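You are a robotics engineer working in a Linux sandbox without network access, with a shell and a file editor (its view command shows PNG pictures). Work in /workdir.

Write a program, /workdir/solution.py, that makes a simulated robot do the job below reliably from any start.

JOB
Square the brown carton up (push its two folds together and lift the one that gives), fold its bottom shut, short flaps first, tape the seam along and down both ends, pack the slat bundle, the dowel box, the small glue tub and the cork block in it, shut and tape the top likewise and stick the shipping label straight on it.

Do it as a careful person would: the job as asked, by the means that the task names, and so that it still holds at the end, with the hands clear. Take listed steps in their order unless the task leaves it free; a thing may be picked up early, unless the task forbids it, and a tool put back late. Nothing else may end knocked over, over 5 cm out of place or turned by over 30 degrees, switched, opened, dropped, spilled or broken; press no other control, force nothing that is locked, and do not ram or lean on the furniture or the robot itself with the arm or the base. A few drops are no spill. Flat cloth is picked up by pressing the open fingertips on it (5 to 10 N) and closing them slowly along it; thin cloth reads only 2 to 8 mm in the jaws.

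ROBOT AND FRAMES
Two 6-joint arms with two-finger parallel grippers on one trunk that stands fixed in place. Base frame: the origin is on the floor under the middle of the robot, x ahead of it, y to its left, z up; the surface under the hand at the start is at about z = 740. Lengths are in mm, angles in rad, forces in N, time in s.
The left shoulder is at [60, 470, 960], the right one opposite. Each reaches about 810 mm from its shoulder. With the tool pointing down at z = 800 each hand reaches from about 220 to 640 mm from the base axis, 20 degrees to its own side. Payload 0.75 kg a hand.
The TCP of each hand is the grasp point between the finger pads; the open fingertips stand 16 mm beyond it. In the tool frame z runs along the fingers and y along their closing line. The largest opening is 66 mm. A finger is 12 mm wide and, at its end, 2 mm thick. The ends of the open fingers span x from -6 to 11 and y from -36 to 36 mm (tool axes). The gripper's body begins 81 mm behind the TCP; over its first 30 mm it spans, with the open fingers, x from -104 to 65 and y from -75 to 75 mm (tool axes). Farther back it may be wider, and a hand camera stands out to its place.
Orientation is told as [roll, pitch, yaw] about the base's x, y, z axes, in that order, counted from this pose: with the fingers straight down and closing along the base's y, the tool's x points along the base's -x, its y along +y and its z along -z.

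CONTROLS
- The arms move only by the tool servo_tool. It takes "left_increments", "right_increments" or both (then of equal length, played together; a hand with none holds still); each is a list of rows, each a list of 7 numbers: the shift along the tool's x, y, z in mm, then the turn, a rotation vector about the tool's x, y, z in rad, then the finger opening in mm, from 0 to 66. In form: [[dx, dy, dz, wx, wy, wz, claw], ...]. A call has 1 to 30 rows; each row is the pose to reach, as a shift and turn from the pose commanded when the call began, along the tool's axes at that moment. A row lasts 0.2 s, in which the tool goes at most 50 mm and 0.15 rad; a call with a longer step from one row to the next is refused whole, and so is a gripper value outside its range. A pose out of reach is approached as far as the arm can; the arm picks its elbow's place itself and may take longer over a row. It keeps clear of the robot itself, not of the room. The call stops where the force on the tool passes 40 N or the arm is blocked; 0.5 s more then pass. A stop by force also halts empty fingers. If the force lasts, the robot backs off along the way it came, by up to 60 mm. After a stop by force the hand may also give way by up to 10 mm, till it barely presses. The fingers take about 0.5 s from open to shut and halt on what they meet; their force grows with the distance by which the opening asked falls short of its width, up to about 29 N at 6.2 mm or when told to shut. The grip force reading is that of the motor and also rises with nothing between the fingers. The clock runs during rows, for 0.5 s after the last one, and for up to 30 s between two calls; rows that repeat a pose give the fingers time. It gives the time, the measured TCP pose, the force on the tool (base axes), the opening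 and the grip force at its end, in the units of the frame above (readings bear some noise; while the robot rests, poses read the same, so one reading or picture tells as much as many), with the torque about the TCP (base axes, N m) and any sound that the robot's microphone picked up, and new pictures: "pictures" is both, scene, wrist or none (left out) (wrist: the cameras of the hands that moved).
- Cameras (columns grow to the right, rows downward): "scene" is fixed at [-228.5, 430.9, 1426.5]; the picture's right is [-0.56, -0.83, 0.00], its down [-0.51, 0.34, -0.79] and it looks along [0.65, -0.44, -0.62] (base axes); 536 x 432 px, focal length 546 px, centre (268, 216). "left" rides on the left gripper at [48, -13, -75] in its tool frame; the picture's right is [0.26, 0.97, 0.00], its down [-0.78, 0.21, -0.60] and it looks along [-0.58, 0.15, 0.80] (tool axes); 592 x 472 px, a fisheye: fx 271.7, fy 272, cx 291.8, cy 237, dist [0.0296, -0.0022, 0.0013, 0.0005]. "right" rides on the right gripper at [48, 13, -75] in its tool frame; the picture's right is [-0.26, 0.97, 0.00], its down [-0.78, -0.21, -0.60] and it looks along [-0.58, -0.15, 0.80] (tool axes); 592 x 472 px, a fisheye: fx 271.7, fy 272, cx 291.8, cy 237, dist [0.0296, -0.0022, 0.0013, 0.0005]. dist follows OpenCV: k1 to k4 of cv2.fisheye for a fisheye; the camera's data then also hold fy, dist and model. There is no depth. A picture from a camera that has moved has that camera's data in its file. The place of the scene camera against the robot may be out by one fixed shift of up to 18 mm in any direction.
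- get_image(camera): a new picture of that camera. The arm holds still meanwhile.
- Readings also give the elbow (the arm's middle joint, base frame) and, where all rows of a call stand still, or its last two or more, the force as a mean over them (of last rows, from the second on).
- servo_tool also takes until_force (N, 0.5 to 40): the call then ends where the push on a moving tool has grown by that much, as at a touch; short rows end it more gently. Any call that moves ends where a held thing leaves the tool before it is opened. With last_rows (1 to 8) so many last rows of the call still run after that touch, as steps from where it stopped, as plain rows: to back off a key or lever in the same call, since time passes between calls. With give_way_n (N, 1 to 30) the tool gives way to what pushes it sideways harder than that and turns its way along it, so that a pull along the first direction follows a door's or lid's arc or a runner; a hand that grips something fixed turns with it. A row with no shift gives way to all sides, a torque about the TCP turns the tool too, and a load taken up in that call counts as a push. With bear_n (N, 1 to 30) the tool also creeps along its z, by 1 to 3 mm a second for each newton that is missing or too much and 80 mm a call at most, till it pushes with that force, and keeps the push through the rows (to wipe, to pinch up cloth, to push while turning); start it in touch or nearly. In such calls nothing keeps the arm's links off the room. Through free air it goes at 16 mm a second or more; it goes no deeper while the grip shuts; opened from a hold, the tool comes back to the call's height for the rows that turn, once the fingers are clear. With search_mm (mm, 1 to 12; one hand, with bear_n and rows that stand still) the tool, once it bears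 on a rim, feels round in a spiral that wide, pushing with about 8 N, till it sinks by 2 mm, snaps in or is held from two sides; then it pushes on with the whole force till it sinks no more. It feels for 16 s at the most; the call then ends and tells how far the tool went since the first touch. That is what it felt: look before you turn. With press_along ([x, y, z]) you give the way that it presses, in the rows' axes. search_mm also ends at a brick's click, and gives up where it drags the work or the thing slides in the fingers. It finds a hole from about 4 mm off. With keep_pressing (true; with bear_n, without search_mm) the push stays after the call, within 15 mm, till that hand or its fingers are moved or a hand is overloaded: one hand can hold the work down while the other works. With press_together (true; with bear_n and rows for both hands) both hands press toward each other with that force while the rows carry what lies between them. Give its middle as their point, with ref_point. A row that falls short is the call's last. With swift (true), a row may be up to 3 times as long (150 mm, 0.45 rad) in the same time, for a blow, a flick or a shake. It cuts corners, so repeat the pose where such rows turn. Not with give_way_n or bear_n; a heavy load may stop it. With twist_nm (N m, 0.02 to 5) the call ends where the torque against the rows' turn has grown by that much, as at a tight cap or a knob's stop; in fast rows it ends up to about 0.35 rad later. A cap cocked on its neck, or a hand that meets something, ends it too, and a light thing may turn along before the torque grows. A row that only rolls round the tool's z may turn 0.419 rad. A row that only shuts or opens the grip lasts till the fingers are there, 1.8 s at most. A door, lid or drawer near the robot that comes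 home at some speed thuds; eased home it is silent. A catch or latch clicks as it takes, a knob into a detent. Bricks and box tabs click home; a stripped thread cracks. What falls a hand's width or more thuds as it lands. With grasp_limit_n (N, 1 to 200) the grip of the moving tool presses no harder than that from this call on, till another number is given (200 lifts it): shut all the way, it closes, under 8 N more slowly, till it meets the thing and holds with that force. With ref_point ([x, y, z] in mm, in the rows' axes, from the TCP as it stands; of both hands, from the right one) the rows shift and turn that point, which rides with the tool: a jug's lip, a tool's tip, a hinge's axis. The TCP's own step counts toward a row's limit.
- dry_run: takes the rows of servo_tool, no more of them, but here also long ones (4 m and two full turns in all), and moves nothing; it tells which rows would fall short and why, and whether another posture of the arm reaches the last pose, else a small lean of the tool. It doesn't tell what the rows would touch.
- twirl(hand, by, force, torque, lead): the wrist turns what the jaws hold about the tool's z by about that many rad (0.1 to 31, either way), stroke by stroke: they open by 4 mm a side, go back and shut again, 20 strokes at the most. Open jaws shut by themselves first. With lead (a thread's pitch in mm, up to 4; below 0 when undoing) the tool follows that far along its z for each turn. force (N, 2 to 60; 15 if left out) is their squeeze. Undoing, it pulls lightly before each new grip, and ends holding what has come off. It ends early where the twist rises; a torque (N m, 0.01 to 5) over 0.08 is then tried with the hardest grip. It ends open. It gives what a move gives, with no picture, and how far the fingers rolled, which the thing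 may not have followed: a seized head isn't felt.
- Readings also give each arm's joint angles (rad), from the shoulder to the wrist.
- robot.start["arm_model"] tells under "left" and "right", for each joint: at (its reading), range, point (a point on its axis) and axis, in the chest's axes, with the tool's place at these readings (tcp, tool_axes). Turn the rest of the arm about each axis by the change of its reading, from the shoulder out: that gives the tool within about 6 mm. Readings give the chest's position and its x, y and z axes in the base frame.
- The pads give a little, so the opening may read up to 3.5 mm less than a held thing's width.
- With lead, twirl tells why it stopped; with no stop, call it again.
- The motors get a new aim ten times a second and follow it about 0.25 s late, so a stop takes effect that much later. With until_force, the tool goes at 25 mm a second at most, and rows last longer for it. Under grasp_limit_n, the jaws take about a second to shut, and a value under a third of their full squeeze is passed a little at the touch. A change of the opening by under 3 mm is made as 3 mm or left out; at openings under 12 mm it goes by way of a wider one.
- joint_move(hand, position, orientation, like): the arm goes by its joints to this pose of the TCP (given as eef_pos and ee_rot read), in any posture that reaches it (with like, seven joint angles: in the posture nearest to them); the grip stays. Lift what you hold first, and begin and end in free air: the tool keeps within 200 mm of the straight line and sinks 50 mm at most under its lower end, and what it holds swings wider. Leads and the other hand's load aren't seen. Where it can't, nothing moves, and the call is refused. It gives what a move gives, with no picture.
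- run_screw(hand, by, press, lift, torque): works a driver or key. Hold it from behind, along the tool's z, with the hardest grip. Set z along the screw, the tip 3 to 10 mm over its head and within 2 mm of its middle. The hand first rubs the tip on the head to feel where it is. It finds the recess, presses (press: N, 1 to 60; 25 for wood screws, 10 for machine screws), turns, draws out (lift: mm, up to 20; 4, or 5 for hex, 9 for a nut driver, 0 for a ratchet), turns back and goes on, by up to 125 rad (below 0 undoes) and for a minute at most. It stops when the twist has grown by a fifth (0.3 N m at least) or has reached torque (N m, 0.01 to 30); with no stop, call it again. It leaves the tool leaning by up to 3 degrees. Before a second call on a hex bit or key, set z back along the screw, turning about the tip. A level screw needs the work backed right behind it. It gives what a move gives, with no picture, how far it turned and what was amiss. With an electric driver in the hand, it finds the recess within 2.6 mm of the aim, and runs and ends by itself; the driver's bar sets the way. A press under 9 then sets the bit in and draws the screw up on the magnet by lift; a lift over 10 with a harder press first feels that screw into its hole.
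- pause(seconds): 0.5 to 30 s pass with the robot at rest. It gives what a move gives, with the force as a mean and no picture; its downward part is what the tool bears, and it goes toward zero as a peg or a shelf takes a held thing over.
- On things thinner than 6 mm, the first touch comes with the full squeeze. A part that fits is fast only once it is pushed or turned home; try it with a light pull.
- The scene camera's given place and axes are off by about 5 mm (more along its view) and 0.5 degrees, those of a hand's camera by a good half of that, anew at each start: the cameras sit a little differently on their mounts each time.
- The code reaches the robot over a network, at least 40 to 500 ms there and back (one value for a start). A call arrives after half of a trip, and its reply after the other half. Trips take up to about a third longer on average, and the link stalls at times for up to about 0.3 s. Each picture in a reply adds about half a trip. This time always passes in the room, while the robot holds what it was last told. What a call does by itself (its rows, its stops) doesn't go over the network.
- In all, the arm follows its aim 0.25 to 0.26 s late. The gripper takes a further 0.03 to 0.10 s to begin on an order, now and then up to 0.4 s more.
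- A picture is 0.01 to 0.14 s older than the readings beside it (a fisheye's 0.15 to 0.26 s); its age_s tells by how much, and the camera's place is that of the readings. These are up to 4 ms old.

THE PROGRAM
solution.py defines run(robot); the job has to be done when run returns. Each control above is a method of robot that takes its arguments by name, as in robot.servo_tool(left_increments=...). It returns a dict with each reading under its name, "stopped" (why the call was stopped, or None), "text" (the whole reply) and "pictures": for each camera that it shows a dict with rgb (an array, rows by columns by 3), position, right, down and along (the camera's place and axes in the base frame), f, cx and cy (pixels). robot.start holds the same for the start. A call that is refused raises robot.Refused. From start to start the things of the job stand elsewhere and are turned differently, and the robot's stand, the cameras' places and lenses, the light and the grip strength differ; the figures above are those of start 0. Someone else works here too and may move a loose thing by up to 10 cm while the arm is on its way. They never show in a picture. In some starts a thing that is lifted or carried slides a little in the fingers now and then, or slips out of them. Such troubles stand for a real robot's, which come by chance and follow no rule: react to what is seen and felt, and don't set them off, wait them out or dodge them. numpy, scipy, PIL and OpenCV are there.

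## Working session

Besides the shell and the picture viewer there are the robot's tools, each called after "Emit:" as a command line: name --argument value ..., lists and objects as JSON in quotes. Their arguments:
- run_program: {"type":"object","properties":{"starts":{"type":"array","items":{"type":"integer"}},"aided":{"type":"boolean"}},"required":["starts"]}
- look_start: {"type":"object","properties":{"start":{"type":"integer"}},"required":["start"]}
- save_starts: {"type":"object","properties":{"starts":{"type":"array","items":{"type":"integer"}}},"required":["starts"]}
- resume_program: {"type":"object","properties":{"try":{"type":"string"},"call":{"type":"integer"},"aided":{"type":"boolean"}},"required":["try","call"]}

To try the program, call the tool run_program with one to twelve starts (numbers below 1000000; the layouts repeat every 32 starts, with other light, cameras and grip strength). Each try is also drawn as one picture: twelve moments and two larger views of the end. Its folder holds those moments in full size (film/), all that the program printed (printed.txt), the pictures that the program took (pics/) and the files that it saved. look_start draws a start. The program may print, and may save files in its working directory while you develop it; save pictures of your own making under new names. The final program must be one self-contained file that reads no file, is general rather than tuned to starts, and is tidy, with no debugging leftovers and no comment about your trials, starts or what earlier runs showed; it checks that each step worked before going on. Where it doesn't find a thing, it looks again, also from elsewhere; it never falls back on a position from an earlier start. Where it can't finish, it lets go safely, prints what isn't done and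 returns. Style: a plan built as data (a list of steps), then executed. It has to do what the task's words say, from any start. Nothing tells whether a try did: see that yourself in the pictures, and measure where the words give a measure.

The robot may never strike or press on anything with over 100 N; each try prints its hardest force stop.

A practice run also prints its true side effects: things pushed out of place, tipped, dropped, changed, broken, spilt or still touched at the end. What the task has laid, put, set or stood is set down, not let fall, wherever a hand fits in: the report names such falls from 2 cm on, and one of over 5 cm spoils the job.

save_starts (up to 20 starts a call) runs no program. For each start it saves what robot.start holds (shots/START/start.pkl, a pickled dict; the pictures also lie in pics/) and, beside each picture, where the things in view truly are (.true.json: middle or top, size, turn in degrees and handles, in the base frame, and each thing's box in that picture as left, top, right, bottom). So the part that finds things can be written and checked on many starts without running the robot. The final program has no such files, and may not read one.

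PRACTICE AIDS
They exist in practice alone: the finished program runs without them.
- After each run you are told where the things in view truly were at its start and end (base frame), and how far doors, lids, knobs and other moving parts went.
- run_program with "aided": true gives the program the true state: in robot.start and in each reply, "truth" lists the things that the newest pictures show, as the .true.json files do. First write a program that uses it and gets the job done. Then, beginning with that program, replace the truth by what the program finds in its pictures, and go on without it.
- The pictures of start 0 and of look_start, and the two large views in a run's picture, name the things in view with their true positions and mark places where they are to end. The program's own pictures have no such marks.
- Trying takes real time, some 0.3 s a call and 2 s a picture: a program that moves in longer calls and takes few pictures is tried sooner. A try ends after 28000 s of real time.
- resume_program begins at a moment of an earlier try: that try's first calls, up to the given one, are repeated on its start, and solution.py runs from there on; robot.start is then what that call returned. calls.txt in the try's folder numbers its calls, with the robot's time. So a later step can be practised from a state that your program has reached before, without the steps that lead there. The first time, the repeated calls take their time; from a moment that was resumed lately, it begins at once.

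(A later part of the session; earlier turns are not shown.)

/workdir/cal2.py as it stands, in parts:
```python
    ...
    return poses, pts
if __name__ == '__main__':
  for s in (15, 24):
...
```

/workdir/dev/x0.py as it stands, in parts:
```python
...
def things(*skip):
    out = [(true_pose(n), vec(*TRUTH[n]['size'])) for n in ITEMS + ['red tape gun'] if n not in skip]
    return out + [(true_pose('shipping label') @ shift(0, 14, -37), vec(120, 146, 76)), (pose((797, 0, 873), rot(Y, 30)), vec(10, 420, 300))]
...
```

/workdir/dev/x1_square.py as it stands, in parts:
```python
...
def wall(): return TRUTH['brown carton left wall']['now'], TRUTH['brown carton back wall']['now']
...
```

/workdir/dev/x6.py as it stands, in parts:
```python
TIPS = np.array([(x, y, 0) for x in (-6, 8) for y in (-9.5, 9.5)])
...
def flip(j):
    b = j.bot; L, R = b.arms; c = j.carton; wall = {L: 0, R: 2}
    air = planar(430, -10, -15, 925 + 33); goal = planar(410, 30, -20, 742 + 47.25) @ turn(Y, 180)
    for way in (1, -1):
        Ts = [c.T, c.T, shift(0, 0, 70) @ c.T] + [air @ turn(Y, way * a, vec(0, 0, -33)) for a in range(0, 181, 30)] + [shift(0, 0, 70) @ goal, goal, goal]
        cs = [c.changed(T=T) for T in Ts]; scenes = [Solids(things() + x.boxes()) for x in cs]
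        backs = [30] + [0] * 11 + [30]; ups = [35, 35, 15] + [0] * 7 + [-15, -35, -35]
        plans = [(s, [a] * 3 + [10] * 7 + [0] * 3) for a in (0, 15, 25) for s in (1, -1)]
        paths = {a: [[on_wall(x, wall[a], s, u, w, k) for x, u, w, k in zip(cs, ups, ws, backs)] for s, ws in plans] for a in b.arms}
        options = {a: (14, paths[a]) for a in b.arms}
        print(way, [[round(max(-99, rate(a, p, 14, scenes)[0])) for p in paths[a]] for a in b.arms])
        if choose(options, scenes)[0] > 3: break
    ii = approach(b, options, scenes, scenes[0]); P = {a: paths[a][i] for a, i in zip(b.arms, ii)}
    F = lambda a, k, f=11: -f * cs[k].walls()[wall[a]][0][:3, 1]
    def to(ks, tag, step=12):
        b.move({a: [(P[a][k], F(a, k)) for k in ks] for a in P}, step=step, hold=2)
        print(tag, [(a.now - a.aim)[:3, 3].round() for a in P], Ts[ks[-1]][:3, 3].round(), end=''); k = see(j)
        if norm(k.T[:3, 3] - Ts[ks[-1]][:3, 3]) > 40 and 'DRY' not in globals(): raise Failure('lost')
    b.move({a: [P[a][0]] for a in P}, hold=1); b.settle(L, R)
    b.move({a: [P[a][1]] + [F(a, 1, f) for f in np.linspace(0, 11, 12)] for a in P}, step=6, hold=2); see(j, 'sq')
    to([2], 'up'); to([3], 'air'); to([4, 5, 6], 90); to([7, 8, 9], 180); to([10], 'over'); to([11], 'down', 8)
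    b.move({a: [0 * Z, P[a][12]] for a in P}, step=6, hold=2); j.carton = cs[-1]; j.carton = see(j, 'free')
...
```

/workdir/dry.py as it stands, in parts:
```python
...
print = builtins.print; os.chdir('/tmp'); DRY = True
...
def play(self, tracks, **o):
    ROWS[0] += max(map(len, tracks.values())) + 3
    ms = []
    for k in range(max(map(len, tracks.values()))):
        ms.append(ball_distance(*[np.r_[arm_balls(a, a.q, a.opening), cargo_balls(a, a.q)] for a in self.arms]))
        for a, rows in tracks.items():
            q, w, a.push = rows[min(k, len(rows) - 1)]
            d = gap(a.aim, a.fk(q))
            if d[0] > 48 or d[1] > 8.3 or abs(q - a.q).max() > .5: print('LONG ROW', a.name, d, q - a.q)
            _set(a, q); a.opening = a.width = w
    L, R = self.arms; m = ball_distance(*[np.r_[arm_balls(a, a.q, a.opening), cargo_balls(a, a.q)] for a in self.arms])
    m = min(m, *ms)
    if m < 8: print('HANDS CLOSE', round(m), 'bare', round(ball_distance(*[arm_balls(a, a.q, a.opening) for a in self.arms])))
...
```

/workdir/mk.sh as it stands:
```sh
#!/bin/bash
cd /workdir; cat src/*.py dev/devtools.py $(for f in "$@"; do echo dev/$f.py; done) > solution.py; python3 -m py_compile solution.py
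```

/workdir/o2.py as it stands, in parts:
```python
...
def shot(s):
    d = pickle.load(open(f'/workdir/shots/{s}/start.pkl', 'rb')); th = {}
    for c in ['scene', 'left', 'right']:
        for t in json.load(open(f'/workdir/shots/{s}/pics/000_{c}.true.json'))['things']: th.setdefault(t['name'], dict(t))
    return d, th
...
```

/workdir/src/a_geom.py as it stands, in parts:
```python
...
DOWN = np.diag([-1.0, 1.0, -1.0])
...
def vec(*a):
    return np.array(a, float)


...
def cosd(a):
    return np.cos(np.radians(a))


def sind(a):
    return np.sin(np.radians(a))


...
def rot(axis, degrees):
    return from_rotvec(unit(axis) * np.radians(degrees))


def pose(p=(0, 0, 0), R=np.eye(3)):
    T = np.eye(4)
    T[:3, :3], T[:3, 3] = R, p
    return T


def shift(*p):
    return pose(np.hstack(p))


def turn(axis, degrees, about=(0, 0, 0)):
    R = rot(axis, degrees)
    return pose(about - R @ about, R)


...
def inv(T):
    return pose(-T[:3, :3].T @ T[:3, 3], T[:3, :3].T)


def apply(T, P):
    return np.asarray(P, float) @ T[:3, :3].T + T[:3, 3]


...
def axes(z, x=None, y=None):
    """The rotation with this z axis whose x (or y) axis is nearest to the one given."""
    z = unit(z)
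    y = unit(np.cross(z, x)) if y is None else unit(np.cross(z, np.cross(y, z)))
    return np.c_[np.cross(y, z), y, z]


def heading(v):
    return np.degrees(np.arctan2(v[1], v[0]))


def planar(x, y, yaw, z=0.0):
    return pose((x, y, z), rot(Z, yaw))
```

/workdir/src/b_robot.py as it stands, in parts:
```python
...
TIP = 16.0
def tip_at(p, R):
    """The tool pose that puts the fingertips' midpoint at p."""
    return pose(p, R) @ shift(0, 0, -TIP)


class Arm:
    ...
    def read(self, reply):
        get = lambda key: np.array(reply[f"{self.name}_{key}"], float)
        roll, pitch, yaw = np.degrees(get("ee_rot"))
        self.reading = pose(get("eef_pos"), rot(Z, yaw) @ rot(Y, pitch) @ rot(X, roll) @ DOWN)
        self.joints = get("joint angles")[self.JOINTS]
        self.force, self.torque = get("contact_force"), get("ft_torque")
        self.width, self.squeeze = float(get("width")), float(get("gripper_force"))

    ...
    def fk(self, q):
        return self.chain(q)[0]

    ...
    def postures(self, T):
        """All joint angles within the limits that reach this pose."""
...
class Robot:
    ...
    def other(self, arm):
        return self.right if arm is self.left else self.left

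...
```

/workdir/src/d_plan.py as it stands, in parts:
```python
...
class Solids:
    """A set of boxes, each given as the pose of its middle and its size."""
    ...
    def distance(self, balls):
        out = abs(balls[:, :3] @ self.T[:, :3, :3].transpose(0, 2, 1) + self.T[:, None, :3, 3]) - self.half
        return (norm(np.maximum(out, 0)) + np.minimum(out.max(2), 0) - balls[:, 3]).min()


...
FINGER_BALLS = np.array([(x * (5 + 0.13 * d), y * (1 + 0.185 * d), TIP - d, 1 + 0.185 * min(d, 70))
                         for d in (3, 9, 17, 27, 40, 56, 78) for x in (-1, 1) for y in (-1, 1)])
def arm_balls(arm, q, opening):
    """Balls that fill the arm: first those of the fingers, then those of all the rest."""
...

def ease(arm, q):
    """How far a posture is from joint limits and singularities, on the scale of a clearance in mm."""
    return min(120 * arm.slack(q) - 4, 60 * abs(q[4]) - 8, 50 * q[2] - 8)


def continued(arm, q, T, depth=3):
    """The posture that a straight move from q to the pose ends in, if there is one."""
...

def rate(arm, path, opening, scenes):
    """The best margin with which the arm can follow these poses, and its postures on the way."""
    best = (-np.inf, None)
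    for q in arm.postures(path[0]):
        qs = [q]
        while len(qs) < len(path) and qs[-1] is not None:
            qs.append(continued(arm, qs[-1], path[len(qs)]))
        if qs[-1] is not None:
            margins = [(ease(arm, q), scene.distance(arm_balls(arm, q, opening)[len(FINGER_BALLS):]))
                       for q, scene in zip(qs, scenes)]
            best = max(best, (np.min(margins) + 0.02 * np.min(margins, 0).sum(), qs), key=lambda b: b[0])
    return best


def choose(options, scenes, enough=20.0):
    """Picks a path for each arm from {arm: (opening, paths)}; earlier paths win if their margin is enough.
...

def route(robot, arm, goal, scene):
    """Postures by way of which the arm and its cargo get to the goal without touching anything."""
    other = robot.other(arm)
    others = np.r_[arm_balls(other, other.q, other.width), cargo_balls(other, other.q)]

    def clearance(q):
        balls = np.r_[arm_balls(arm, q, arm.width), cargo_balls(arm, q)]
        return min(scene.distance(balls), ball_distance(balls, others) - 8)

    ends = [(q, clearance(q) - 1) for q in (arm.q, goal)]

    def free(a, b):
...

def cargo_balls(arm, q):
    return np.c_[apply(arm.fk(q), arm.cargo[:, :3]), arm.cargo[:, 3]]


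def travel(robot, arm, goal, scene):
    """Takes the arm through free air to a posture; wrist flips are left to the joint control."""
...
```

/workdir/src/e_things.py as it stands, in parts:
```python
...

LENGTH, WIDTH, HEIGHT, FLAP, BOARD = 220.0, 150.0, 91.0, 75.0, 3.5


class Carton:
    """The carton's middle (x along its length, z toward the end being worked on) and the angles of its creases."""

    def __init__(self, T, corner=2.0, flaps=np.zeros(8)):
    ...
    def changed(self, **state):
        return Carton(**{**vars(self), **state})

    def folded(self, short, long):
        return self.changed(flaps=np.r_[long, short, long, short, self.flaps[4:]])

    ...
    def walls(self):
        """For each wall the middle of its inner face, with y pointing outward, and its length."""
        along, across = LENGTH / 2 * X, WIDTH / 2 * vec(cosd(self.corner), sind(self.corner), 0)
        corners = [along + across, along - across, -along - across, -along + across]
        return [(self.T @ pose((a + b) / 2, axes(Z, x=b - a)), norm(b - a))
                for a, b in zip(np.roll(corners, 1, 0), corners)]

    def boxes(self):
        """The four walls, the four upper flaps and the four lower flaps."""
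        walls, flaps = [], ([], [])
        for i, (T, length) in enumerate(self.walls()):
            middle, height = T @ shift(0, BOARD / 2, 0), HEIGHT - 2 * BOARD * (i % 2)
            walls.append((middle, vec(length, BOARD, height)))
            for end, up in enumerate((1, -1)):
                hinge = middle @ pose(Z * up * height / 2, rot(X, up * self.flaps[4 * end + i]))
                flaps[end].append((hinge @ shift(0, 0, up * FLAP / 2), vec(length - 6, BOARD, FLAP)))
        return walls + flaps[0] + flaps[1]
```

View /workdir/v/a.png

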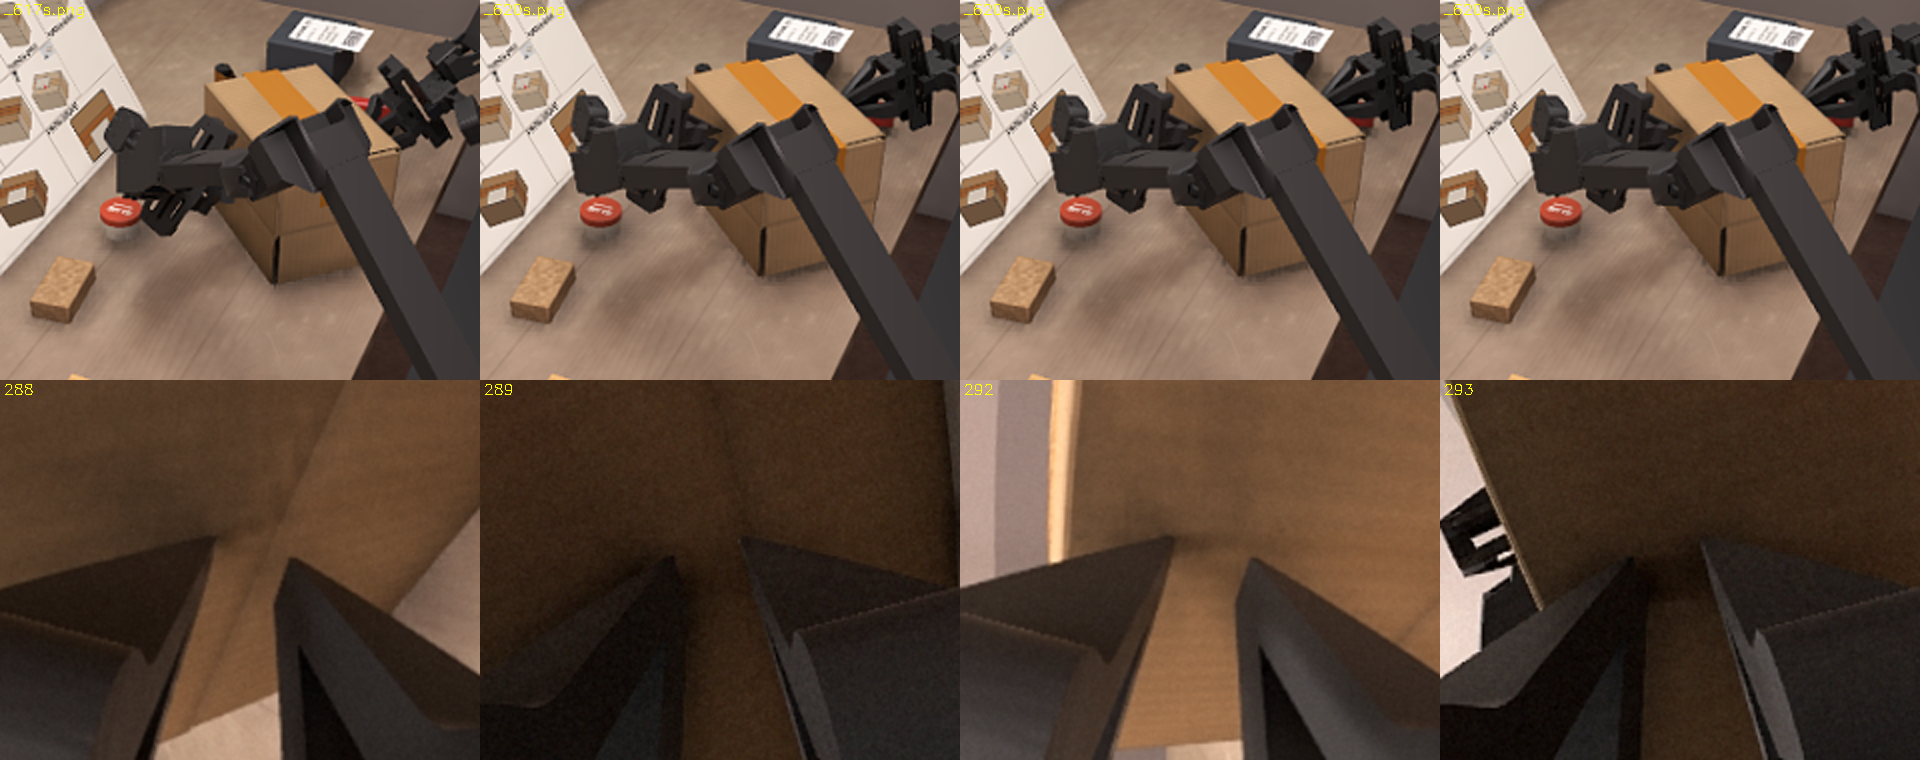

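```bash
cd /workdir
python3 - <<'EOF'
s=open('dev/x6.py').read()
a=s.index('TIPS'); b=s.index("    ii = approach")
s='''TIPS = np.array([(x, y, 0) for x in (-6, 8) for y in (-14, 14)])
def on_wall(c, i, s, lean, swing, back=0):
    R = rot(Z, swing) @ axes(-Y, x=s * Z) @ rot(Y, -lean)
    return c.walls()[i][0] @ tip_at(vec(0, BOARD + back - (TIPS @ R.T)[:, 1].min(), -30), R)
def flip(j):
    b = j.bot; L, R = b.arms; c = j.carton; wall = {L: 0, R: 2}
    air = planar(430, -10, -15, 925 + 30); goal = planar(410, 30, -20, 742 + 47.25) @ turn(Y, 180); found = []
    for way, s in itertools.product((1, -1), (1, -1)):
        Ts = [c.T, c.T, planar(415, -45, -30, 863 + 70)] + [air @ turn(Y, way * a, vec(0, 0, -30)) for a in range(0, 181, 30)] + [shift(0, 0, 70) @ goal, goal, goal]
        cs = [c.changed(T=T) for T in Ts]; scenes = [Solids(things() + x.boxes()) for x in cs]
        backs = [30] + [0] * 11 + [30]; leans = [42, 42, 25] + [8] * 7 + [-15, -32, -32]
        paths = {a: [[on_wall(x, wall[a], s * a.side, u, w * min(u, 0) / 32, k) for x, u, k in zip(cs, leans[::s * a.side], backs)] for w in (0, 25, -25)] for a in b.arms}
        options = {a: (24, paths[a]) for a in b.arms}
        print(way, s, [[round(max(-99, rate(a, p, 24, scenes)[0])) for p in paths[a]] for a in b.arms])
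        found.append((choose(options, scenes)[0], options, scenes, paths, cs, Ts))
    _, options, scenes, paths, cs, Ts = max(found, key=lambda f: f[0])
'''+s[b:]
open('dev/x6.py','w').write(s)
EOF
./mk.sh x0 x6 && python3 dry.py 57 gback | cut -c1-150 | tail -12; python3 -c "
from o2 import *
print(shot(15)[1]['red tape gun'])"
```

```text
1 1 [[-99, -99, -99], [-99, -99, 12]]
1 -1 [[-99, -99, 22], [-99, -99, -99]]
-1 1 [[-99, -99, -99], [13, 13, 13]]
-1 -1 [[-99, -99, 22], [-99, -99, -99]]
  pick -inf None
    left [[], [], [[1.1, 1.5, 1.3], [-2.0, -1.5, -1.8]], [[1.5, 1.4, 0.9], [-1.6, -1.4, -2.2]], [[1.5, 1.4, 1.5], [-1.6, -1.4, -1.6]], [[1.5, 1.5, 2.0
    left [[], [], [[1.1, 1.5, 1.3], [-2.0, -1.5, -1.8]], [[1.5, 1.4, 0.9], [-1.6, -1.4, -2.2]], [[1.5, 1.4, 1.5], [-1.6, -1.4, -1.6]], [[1.5, 1.5, 2.0
FAILURE flip no way
{'name': 'red tape gun', 'centre': [462.0, -291.0, 769.0], 'size': [307.0, 125.0, 58.0], 'yaw': 10.0, 'tilt': 0, 'foot_top_z': [740.0, 798.0], 'handles': [[373.0, -324.0, 769.0]], 'box': [279, 99, 345, 142]}
```

```bash
cd /workdir
cat > src/f_moves.py <<'EOF'


# ---------------------------------------------------------------- hand poses

def attitude(tilt=0.0, lean=0.0, roll=0.0):
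    """A hand from above, tilted toward +y, and leaning toward its camera so that the pads' edges lead."""
    return rot(X, -tilt) @ rot(Z, roll) @ DOWN @ rot(Y, -lean)


def finger_at(p, R, side, opening, edge=0.0):
    """The tool pose that puts the tip of the finger on that side at p."""
    return pose(p, R) @ shift(-edge, -np.sign(R[:, 1] @ side) * opening / 2, -TIP)


def on_flap(carton, i, angle, radius, along, R, opening, edge=0.0, off=0.0):
    """The waypoint at which the outer fingertip holds a flap at this angle against its crease."""
    hinge, face = carton.hinge(i), rot(X, angle)
    T = hinge @ finger_at(face @ (along, BOARD / 2 + off, radius), R, Y, opening, edge)
    force = 0.0 if off else (450, 300)[i % 2] / radius * np.clip((angle - carton.flaps[i]) / 25, 0, 1)
    return T, opening, -force * hinge[:3, :3] @ face[:, 1]


def raised(waypoint, height):
    return (shift(0, 0, height) @ waypoint[0], *waypoint[1:])


def backed(waypoint, distance):
    return waypoint[0] @ shift(0, 0, -distance), waypoint[1], 0 * Z


def short_flap_paths(carton, i, angles):
    paths = []
    for spin, roll in itertools.product((0, 20, -20), (0, 180)):
        def at(angle, off=0.0):
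            tilt, normal = np.interp(angle, (0, 45), (22, 28)), rot(X, angle)[:, 1]
            R = rot(normal, np.interp(angle, (0, 60), (spin, 0))) @ attitude(tilt, 0, roll)
            return on_flap(carton, i, angle, np.interp(angle, (75, 120), (62, 42)), 0, R, 22.0, off=off)

        paths.append([raised(at(angles[0], 9), 25), at(angles[0], 8), *map(at, angles)])
    return paths


def far_hold_paths(carton):
    """Ways for closed fingers to hold the far short flap down, beside the seam."""
    angles = np.linspace(carton.flaps[1], 93, 4)
    return [[raised(on_flap(carton, 1, angles[0], 54, 24, R, 0.0), height) for height in (70, 8)]
            + [on_flap(carton, 1, angle, 54, 24, R, 0.0) for angle in angles[1:]]
            for roll in (-90, -60, -120, 90) for R in [rot(Y, 12) @ attitude(0, 6, roll)]]


def lever_path(carton):
    """Astride the back flap, one fingertip keeps the near short flap down while the other folds the long one on it."""
    def astride(inward, tilt, opening, force):
        T = carton.hinge(0) @ finger_at((-72, -inward, -4), attitude(-tilt, 38), -Y, opening, 9)
        return T, opening, force

    push = carton.T[:3, :3] @ vec(0, -5, -12)
    return ([backed(astride(24, 0, 46.0, None), distance) for distance in (80, 32)]
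            + [astride(22, 0, 46.0, -7.5 * Z), astride(11, 0, 18.0, -7.5 * Z)]
            + [astride(11, tilt, 15.0, 0.5 * push - 3.5 * Z) for tilt in (20, 46)]
            + [astride(inward, 46, inward * cosd(46) + 4, push) for inward in np.linspace(18, 58, 6)]
            + [on_flap(carton, 0, angle, 40, -72, attitude(tilt, lean), opening, 9)
               for angle, tilt, lean, opening in ((52, -45, 38, 36.0), (62, -42, 38, 28.0), (66, -25, 35, 34.0),
                                                  (75, -8, 32, 46.0), (90, 12, 30, 52.0))])


def on_seam(carton, tilt, opening, force):
    """The lever's last hold, from which the second finger can be put down beyond the seam."""
    return on_flap(carton, 0, 90, 40, -72, attitude(tilt, 30), opening, 9)[:2] + (force,)


def front_flap_paths(carton, angles):
    paths = []
    for spin, roll in itertools.product((0, 20, -20), (0, 180)):
        def at(angle, off=0.0):
            R = rot(rot(X, angle)[:, 1], spin) @ attitude(np.interp(angle, (0, 45, 90), (22, 30, 42)), 0, roll)
            return on_flap(carton, 2, angle, np.interp(angle, (60, 90), (54, 44)), 36, R, 32.0 * (angle < 65), off=off)

        paths.append([raised(at(angles[0], 12), 35), at(angles[0], 10), *map(at, angles)])
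    return paths


def pin_paths(carton):
    """Ways for closed fingers to pin the shut carton to the table, beside the tape's track."""
    return [[(carton.T @ finger_at((-15, 60, HEIGHT / 2 + height), rot(Z, side) @ attitude(0, 32), Y, 0, 9),
              0.0, -force * Z) for height, force in ((30, 0), (2, 0), (2, 16))] for side in (-90, -70, -110, -50)]


def tape_paths(carton, grip):
    """The gun's way: to the far wall, up it, on to the seam, along it, to the near wall, down it, and the cut."""
    def at(x, z, tilt, push_x=0.0, push_z=0.0):
        gun = pose((x, 0, z), axes(-Y, x=vec(sind(tilt), 0, -cosd(tilt)))) @ shift(-ROLLER)
        return carton.T @ gun @ inv(grip), 0.0, carton.T[:3, :3] @ (push_x, 0, push_z)

    return ([at(150, -10, 8), at(126, -10, 8)],
            [at(126, -10, 8, -10), at(126, 42, 8, -10)],
            [at(126, 42, 8), at(128, 64, 8), at(108, 64, 8), at(108, 59, 8), at(108, 59, 8, 0, -14),
             at(35, 59, 10, 0, -14)],
            [at(-40, 59, 12, 0, -14), at(-111, 59, 12, 0, -14)],
            [at(-111, 59, 12), at(-113, 63, 12), at(-130, 62, 45), at(-132, 46, 54), at(-126, 46, 54)],
            [at(-126, 46, 54, 8), at(-126, 0, 54, 8)],
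            [at(-126, 0, 40, 8), at(-150, 0, 40), at(-150, 90, 25)])


def pinch_paths(cartons):
    """Ways to carry the carton through these poses by one of its long flaps."""
    paths = []
    for spin, i, side in itertools.product((0, 20, -20, 35, -35, 45, -45), (0, 2), (1, -1)):
        hold = pose((0.6 * spin, 0, FLAP - 20), rot(Y, spin) @ axes(-Z, y=side * Y))
        poses = [carton.hinge(i) @ turn(X, carton.flaps[i]) @ hold for carton in cartons]
        paths.append([(poses[0] @ shift(0, 0, -62), 32.0), *((T, 0.0) for T in poses),
                      (poses[-1] @ shift(0, 0, -70), 32.0)])
    return paths


def squeeze_path(cartons, i, first):
    """Fingertips on a long wall while the carton turns over; the pads' edges lead either first or last."""
    side, tips = 1 if first else -1, np.array([(x, y, 0) for x in (-6, 9) for y in (-14, 14)])
    leans = [42, 42, 25, *[8] * (len(cartons) - 6), -15, -32, -32][::side]
    path = []
    for n, (carton, lean) in enumerate(zip(cartons, leans)):
        R, wall, free = axes(-Y, x=side * Z) @ rot(Y, -lean), carton.walls()[i][0], n in (0, len(cartons) - 1)
        T = wall @ tip_at((0, BOARD + 28 * free - (tips @ R.T)[:, 1].min(), -30), R)
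        path.append((T, 24.0, -11.0 * (not free) * wall[:3, 1]))
    return path
EOF
python3 - <<'EOF'
s=open('src/e_things.py').read()
s=s.replace('''    def boxes(self):''','''    def hinge(self, i):
        """The middle of an upper flap's crease, with the axes of its wall."""
        return self.walls()[i][0] @ shift(0, BOARD / 2, HEIGHT / 2 - BOARD * (i % 2))

    def boxes(self):''').replace("91.0, 75.0, 3.5\n","91.0, 75.0, 3.5\nROLLER = vec(141.5, -51, 0)\nGUN_HOLD = pose((-44, -17, 3), axes(vec(1, 0, -1), y=-Y))\nGUN_BALLS = np.array([(35 + 32 * cosd(a), 8 + 32 * sind(a), 0, 32) for a in range(0, 360, 60)]\n                     + [(138, -48, 0, 26), (120, -25, 0, 28), (85, -25, 0, 36)])\n")
open('src/e_things.py','w').write(s)
s=open('src/d_plan.py').read()
a=s.index('def rate('); b=s.index('def route(')
s=s[:a]+'''def rate(arm, path, scenes):
    """The best margin with which the arm can follow these waypoints, and its postures on the way."""
    best = (-np.inf, None)
    for q in arm.postures(path[0][0]):
        qs = [q]
        while len(qs) < len(path) and qs[-1] is not None:
            qs.append(continued(arm, qs[-1], path[len(qs)][0]))
        if qs[-1] is not None:
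            margins = [(ease(arm, q), scene.distance(arm_balls(arm, q, 0)[len(FINGER_BALLS):]))
                       for q, scene in zip(qs, itertools.cycle(scenes))]
            best = max(best, (np.min(margins) + 0.02 * np.min(margins, 0).sum(), qs), key=lambda b: b[0])
    return best


def choose(options, scenes, beside=None, enough=20.0):
    """Picks one of its paths for each arm; earlier paths win if their margin is enough.

    Gives the margin and {arm: (path, postures)}. An arm that stays where it is may be named as beside.
    """
    ranked = []
    for arm, paths in options.items():
        rated = [(*rate(arm, path, scenes), path) for path in paths]
        rated = [(min(m, enough) - 2 * i / len(paths), path, qs) for i, (m, qs, path) in enumerate(rated) if qs]
        ranked.append([(m, path, qs, [loaded_balls(arm, q, w[1]) for q, w in zip(qs, path)])
                       for m, path, qs in sorted(rated, key=lambda r: -r[0])[:12]])
    best = (-np.inf, None)
    for combination in sorted(itertools.product(*ranked), key=lambda c: sorted(-r[0] for r in c)[::-1]):
        margin, tracks = min(r[0] for r in combination), [r[3] for r in combination]
        if margin <= best[0]:
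            break
        if beside:
            tracks.append([loaded_balls(beside, beside.q, beside.width)] * len(tracks[0]))
        if len(tracks) > 1:
            margin = min(margin, min(map(ball_distance, *tracks)) - 8)
        if margin > best[0]:
            best = (margin, {arm: r[1:3] for arm, r in zip(options, combination)})
    return best


'''+s[b:]
s=s.replace('''def cargo_balls(arm, q):
    return np.c_[apply(arm.fk(q), arm.cargo[:, :3]), arm.cargo[:, 3]]


''','').replace('''def ease(''','''def loaded_balls(arm, q, opening):
    return np.r_[arm_balls(arm, q, opening), np.c_[apply(arm.fk(q), arm.cargo[:, :3]), arm.cargo[:, 3]]]


def ease(''').replace("np.r_[arm_balls(other, other.q, other.width), cargo_balls(other, other.q)]","loaded_balls(other, other.q, other.width)").replace("np.r_[arm_balls(arm, q, arm.width), cargo_balls(arm, q)]","loaded_balls(arm, q, arm.width)")
open('src/d_plan.py','w').write(s)
s=open('dry.py').read()
s=s.replace("np.r_[arm_balls(a, a.q, a.opening), cargo_balls(a, a.q)]","loaded_balls(a, a.q, a.opening)")
open('dry.py','w').write(s)
EOF
cat > design2.py <<'EOF'
from o2 import *
def flips(c):
    x,y=c.T[:2,3]; yaw=heading(c.T[:3,0]); out=[]
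    air=planar(x,y,yaw,955); goal=planar(x,y,yaw,789)@turn(Y,180)
    for way,first in itertools.product((1,-1),(LA,RA)):
        Ts=[c.T,c.T,shift(0,0,70)@c.T]+[air@turn(Y,way*a,vec(0,0,-30)) for a in range(0,181,30)]+[shift(0,0,70)@goal,goal,goal]
        cs=[c.changed(T=T) for T in Ts]
        out.append(choose({a:[squeeze_path(cs,1-a.side,a is first)] for a in (LA,RA)},[Solids(k.boxes()) for k in cs])[0])
    return max(out)
def margins(x,y,yaw,z):
    c=Carton(planar(x,y,yaw,z),90).folded(58,0); lev=lever_path(c); hs=[p+p[-1:]*(len(lev)-len(p)) for p in far_hold_paths(c)]
    S=lambda f: Solids(c.changed(flaps=np.r_[f,0,0,0,0]).boxes())
    m1=choose({LA:[lev],RA:hs},[S([45,90,0,90])])[0]
    A=np.linspace(0,90,5); fp=front_flap_paths(c,A)
    m2=choose({LA:[[on_seam(c,12,0.,0*Z)]*6+[on_seam(c,0,62.,0*Z)]],RA:fp},[S([90,90,a,90]) for a in [0,0,*A]])[0]
    tp=sum(tape_paths(c,inv(GUN_HOLD)),[]); RA.cargo=np.c_[apply(inv(GUN_HOLD),GUN_BALLS[:,:3]),GUN_BALLS[:,3]]
    m3=choose({RA:[tp],LA:[[on_seam(c,0,62.,0*Z)]*10+p[-1:]*(len(tp)-10) for p in pin_paths(c)]},[S([90]*4)])[0]; RA.cargo=np.zeros((0,4))
    return [m1,m2,m3]+([flips(c.folded(90,90))] if z>800 else [])
if __name__=='__main__':
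  for yaw in (5,-10,-25):
    for x in (380,420,460):
        print(yaw,x,' | '.join(' '.join('%2s'%(round(m) if m>-9.5 else '.') for m in margins(x,y,yaw,862.5))+' /'+' '.join('%2s'%(round(m) if m>-9.5 else '.') for m in margins(x,y,yaw,789)) for y in (-100,-50,0,50)))
EOF
time python3 design2.py
```

```text
5 380  .  .  . 20 / .  6  . |  . 12  . 20 / . 12  . | -4 12  . 20 /-4 12  . |  . 12  . 20 / . 12  .
5 420  .  .  . 20 / .  .  . |  . 12  . 20 / . 12  . |  . 12  . 20 / . 12  . |  . 12  . 20 / . 12  .
5 460  .  .  . 20 / .  .  . |  . 12  . 20 / . 12  . |  . 12  . 20 / . 12  . |  . 12  . 20 / . 12  .
-10 380  . 12  . 20 / . 12  . | -4 12  . 20 /-4 12  . | -3 12  . 20 /-3 12  . |  . 12  . 19 /-4 12  .
-10 420  . 12  . 20 / . 12  . | -4 12  . 20 /-4 12  . |  . 12  . 20 /-3 12  . |  . 12  . 20 / . 12  .
-10 460  . 12  . 20 / . 12  . |  . 12  . 20 / . 12  . |  . 12  . 20 / . 12  . |  . 12  . 20 / . 12  .
-25 380 -3 12  . 12 /-4 12  . | -3 12  .  9 /-4 12  . | -3 12  .  6 /-4 12  . |  . 12  .  3 /-4  8  .
-25 420 -4 12  .  3 /-4 12  . | -3 12  . 16 /-4 12  . | -3 12  . 12 /-4 12  . |  . 12  .  7 /-4  9  .
-25 460 -4 12  .  . / . 12  . | -3 12  .  . /-4 12  . |  . 12  .  8 /-4 12  . |  . 12  .  8 / . 11  .
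real	0m15.076s
user	0m15.040s
sys	0m0.078s
```

```bash
cd /workdir && ls && ls src dev
```

```text
__pycache__
cal1.py
cal2.py
cal3.py
cal4.py
design.py
design2.py
design3.py
dev
dry.py
id1.py
mk.sh
mont.py
o.sh
o2.py
off.py
out.sh
pics
runs
shots
solution.py
src
start0
v
dev:
base.py
devtools.py
e1.py
e2.py
e3.py
kin.py
x0.py
x1.py
x1_square.py
x1_squeeze.py
x1_stand.py
x2.py
x3.py
x3_tape.py
x4.py
x4_long.py
x5.py
x5_tape.py
x6.py

src:
a_geom.py
b_robot.py
c_view.py
d_plan.py
e_things.py
f_moves.py
```

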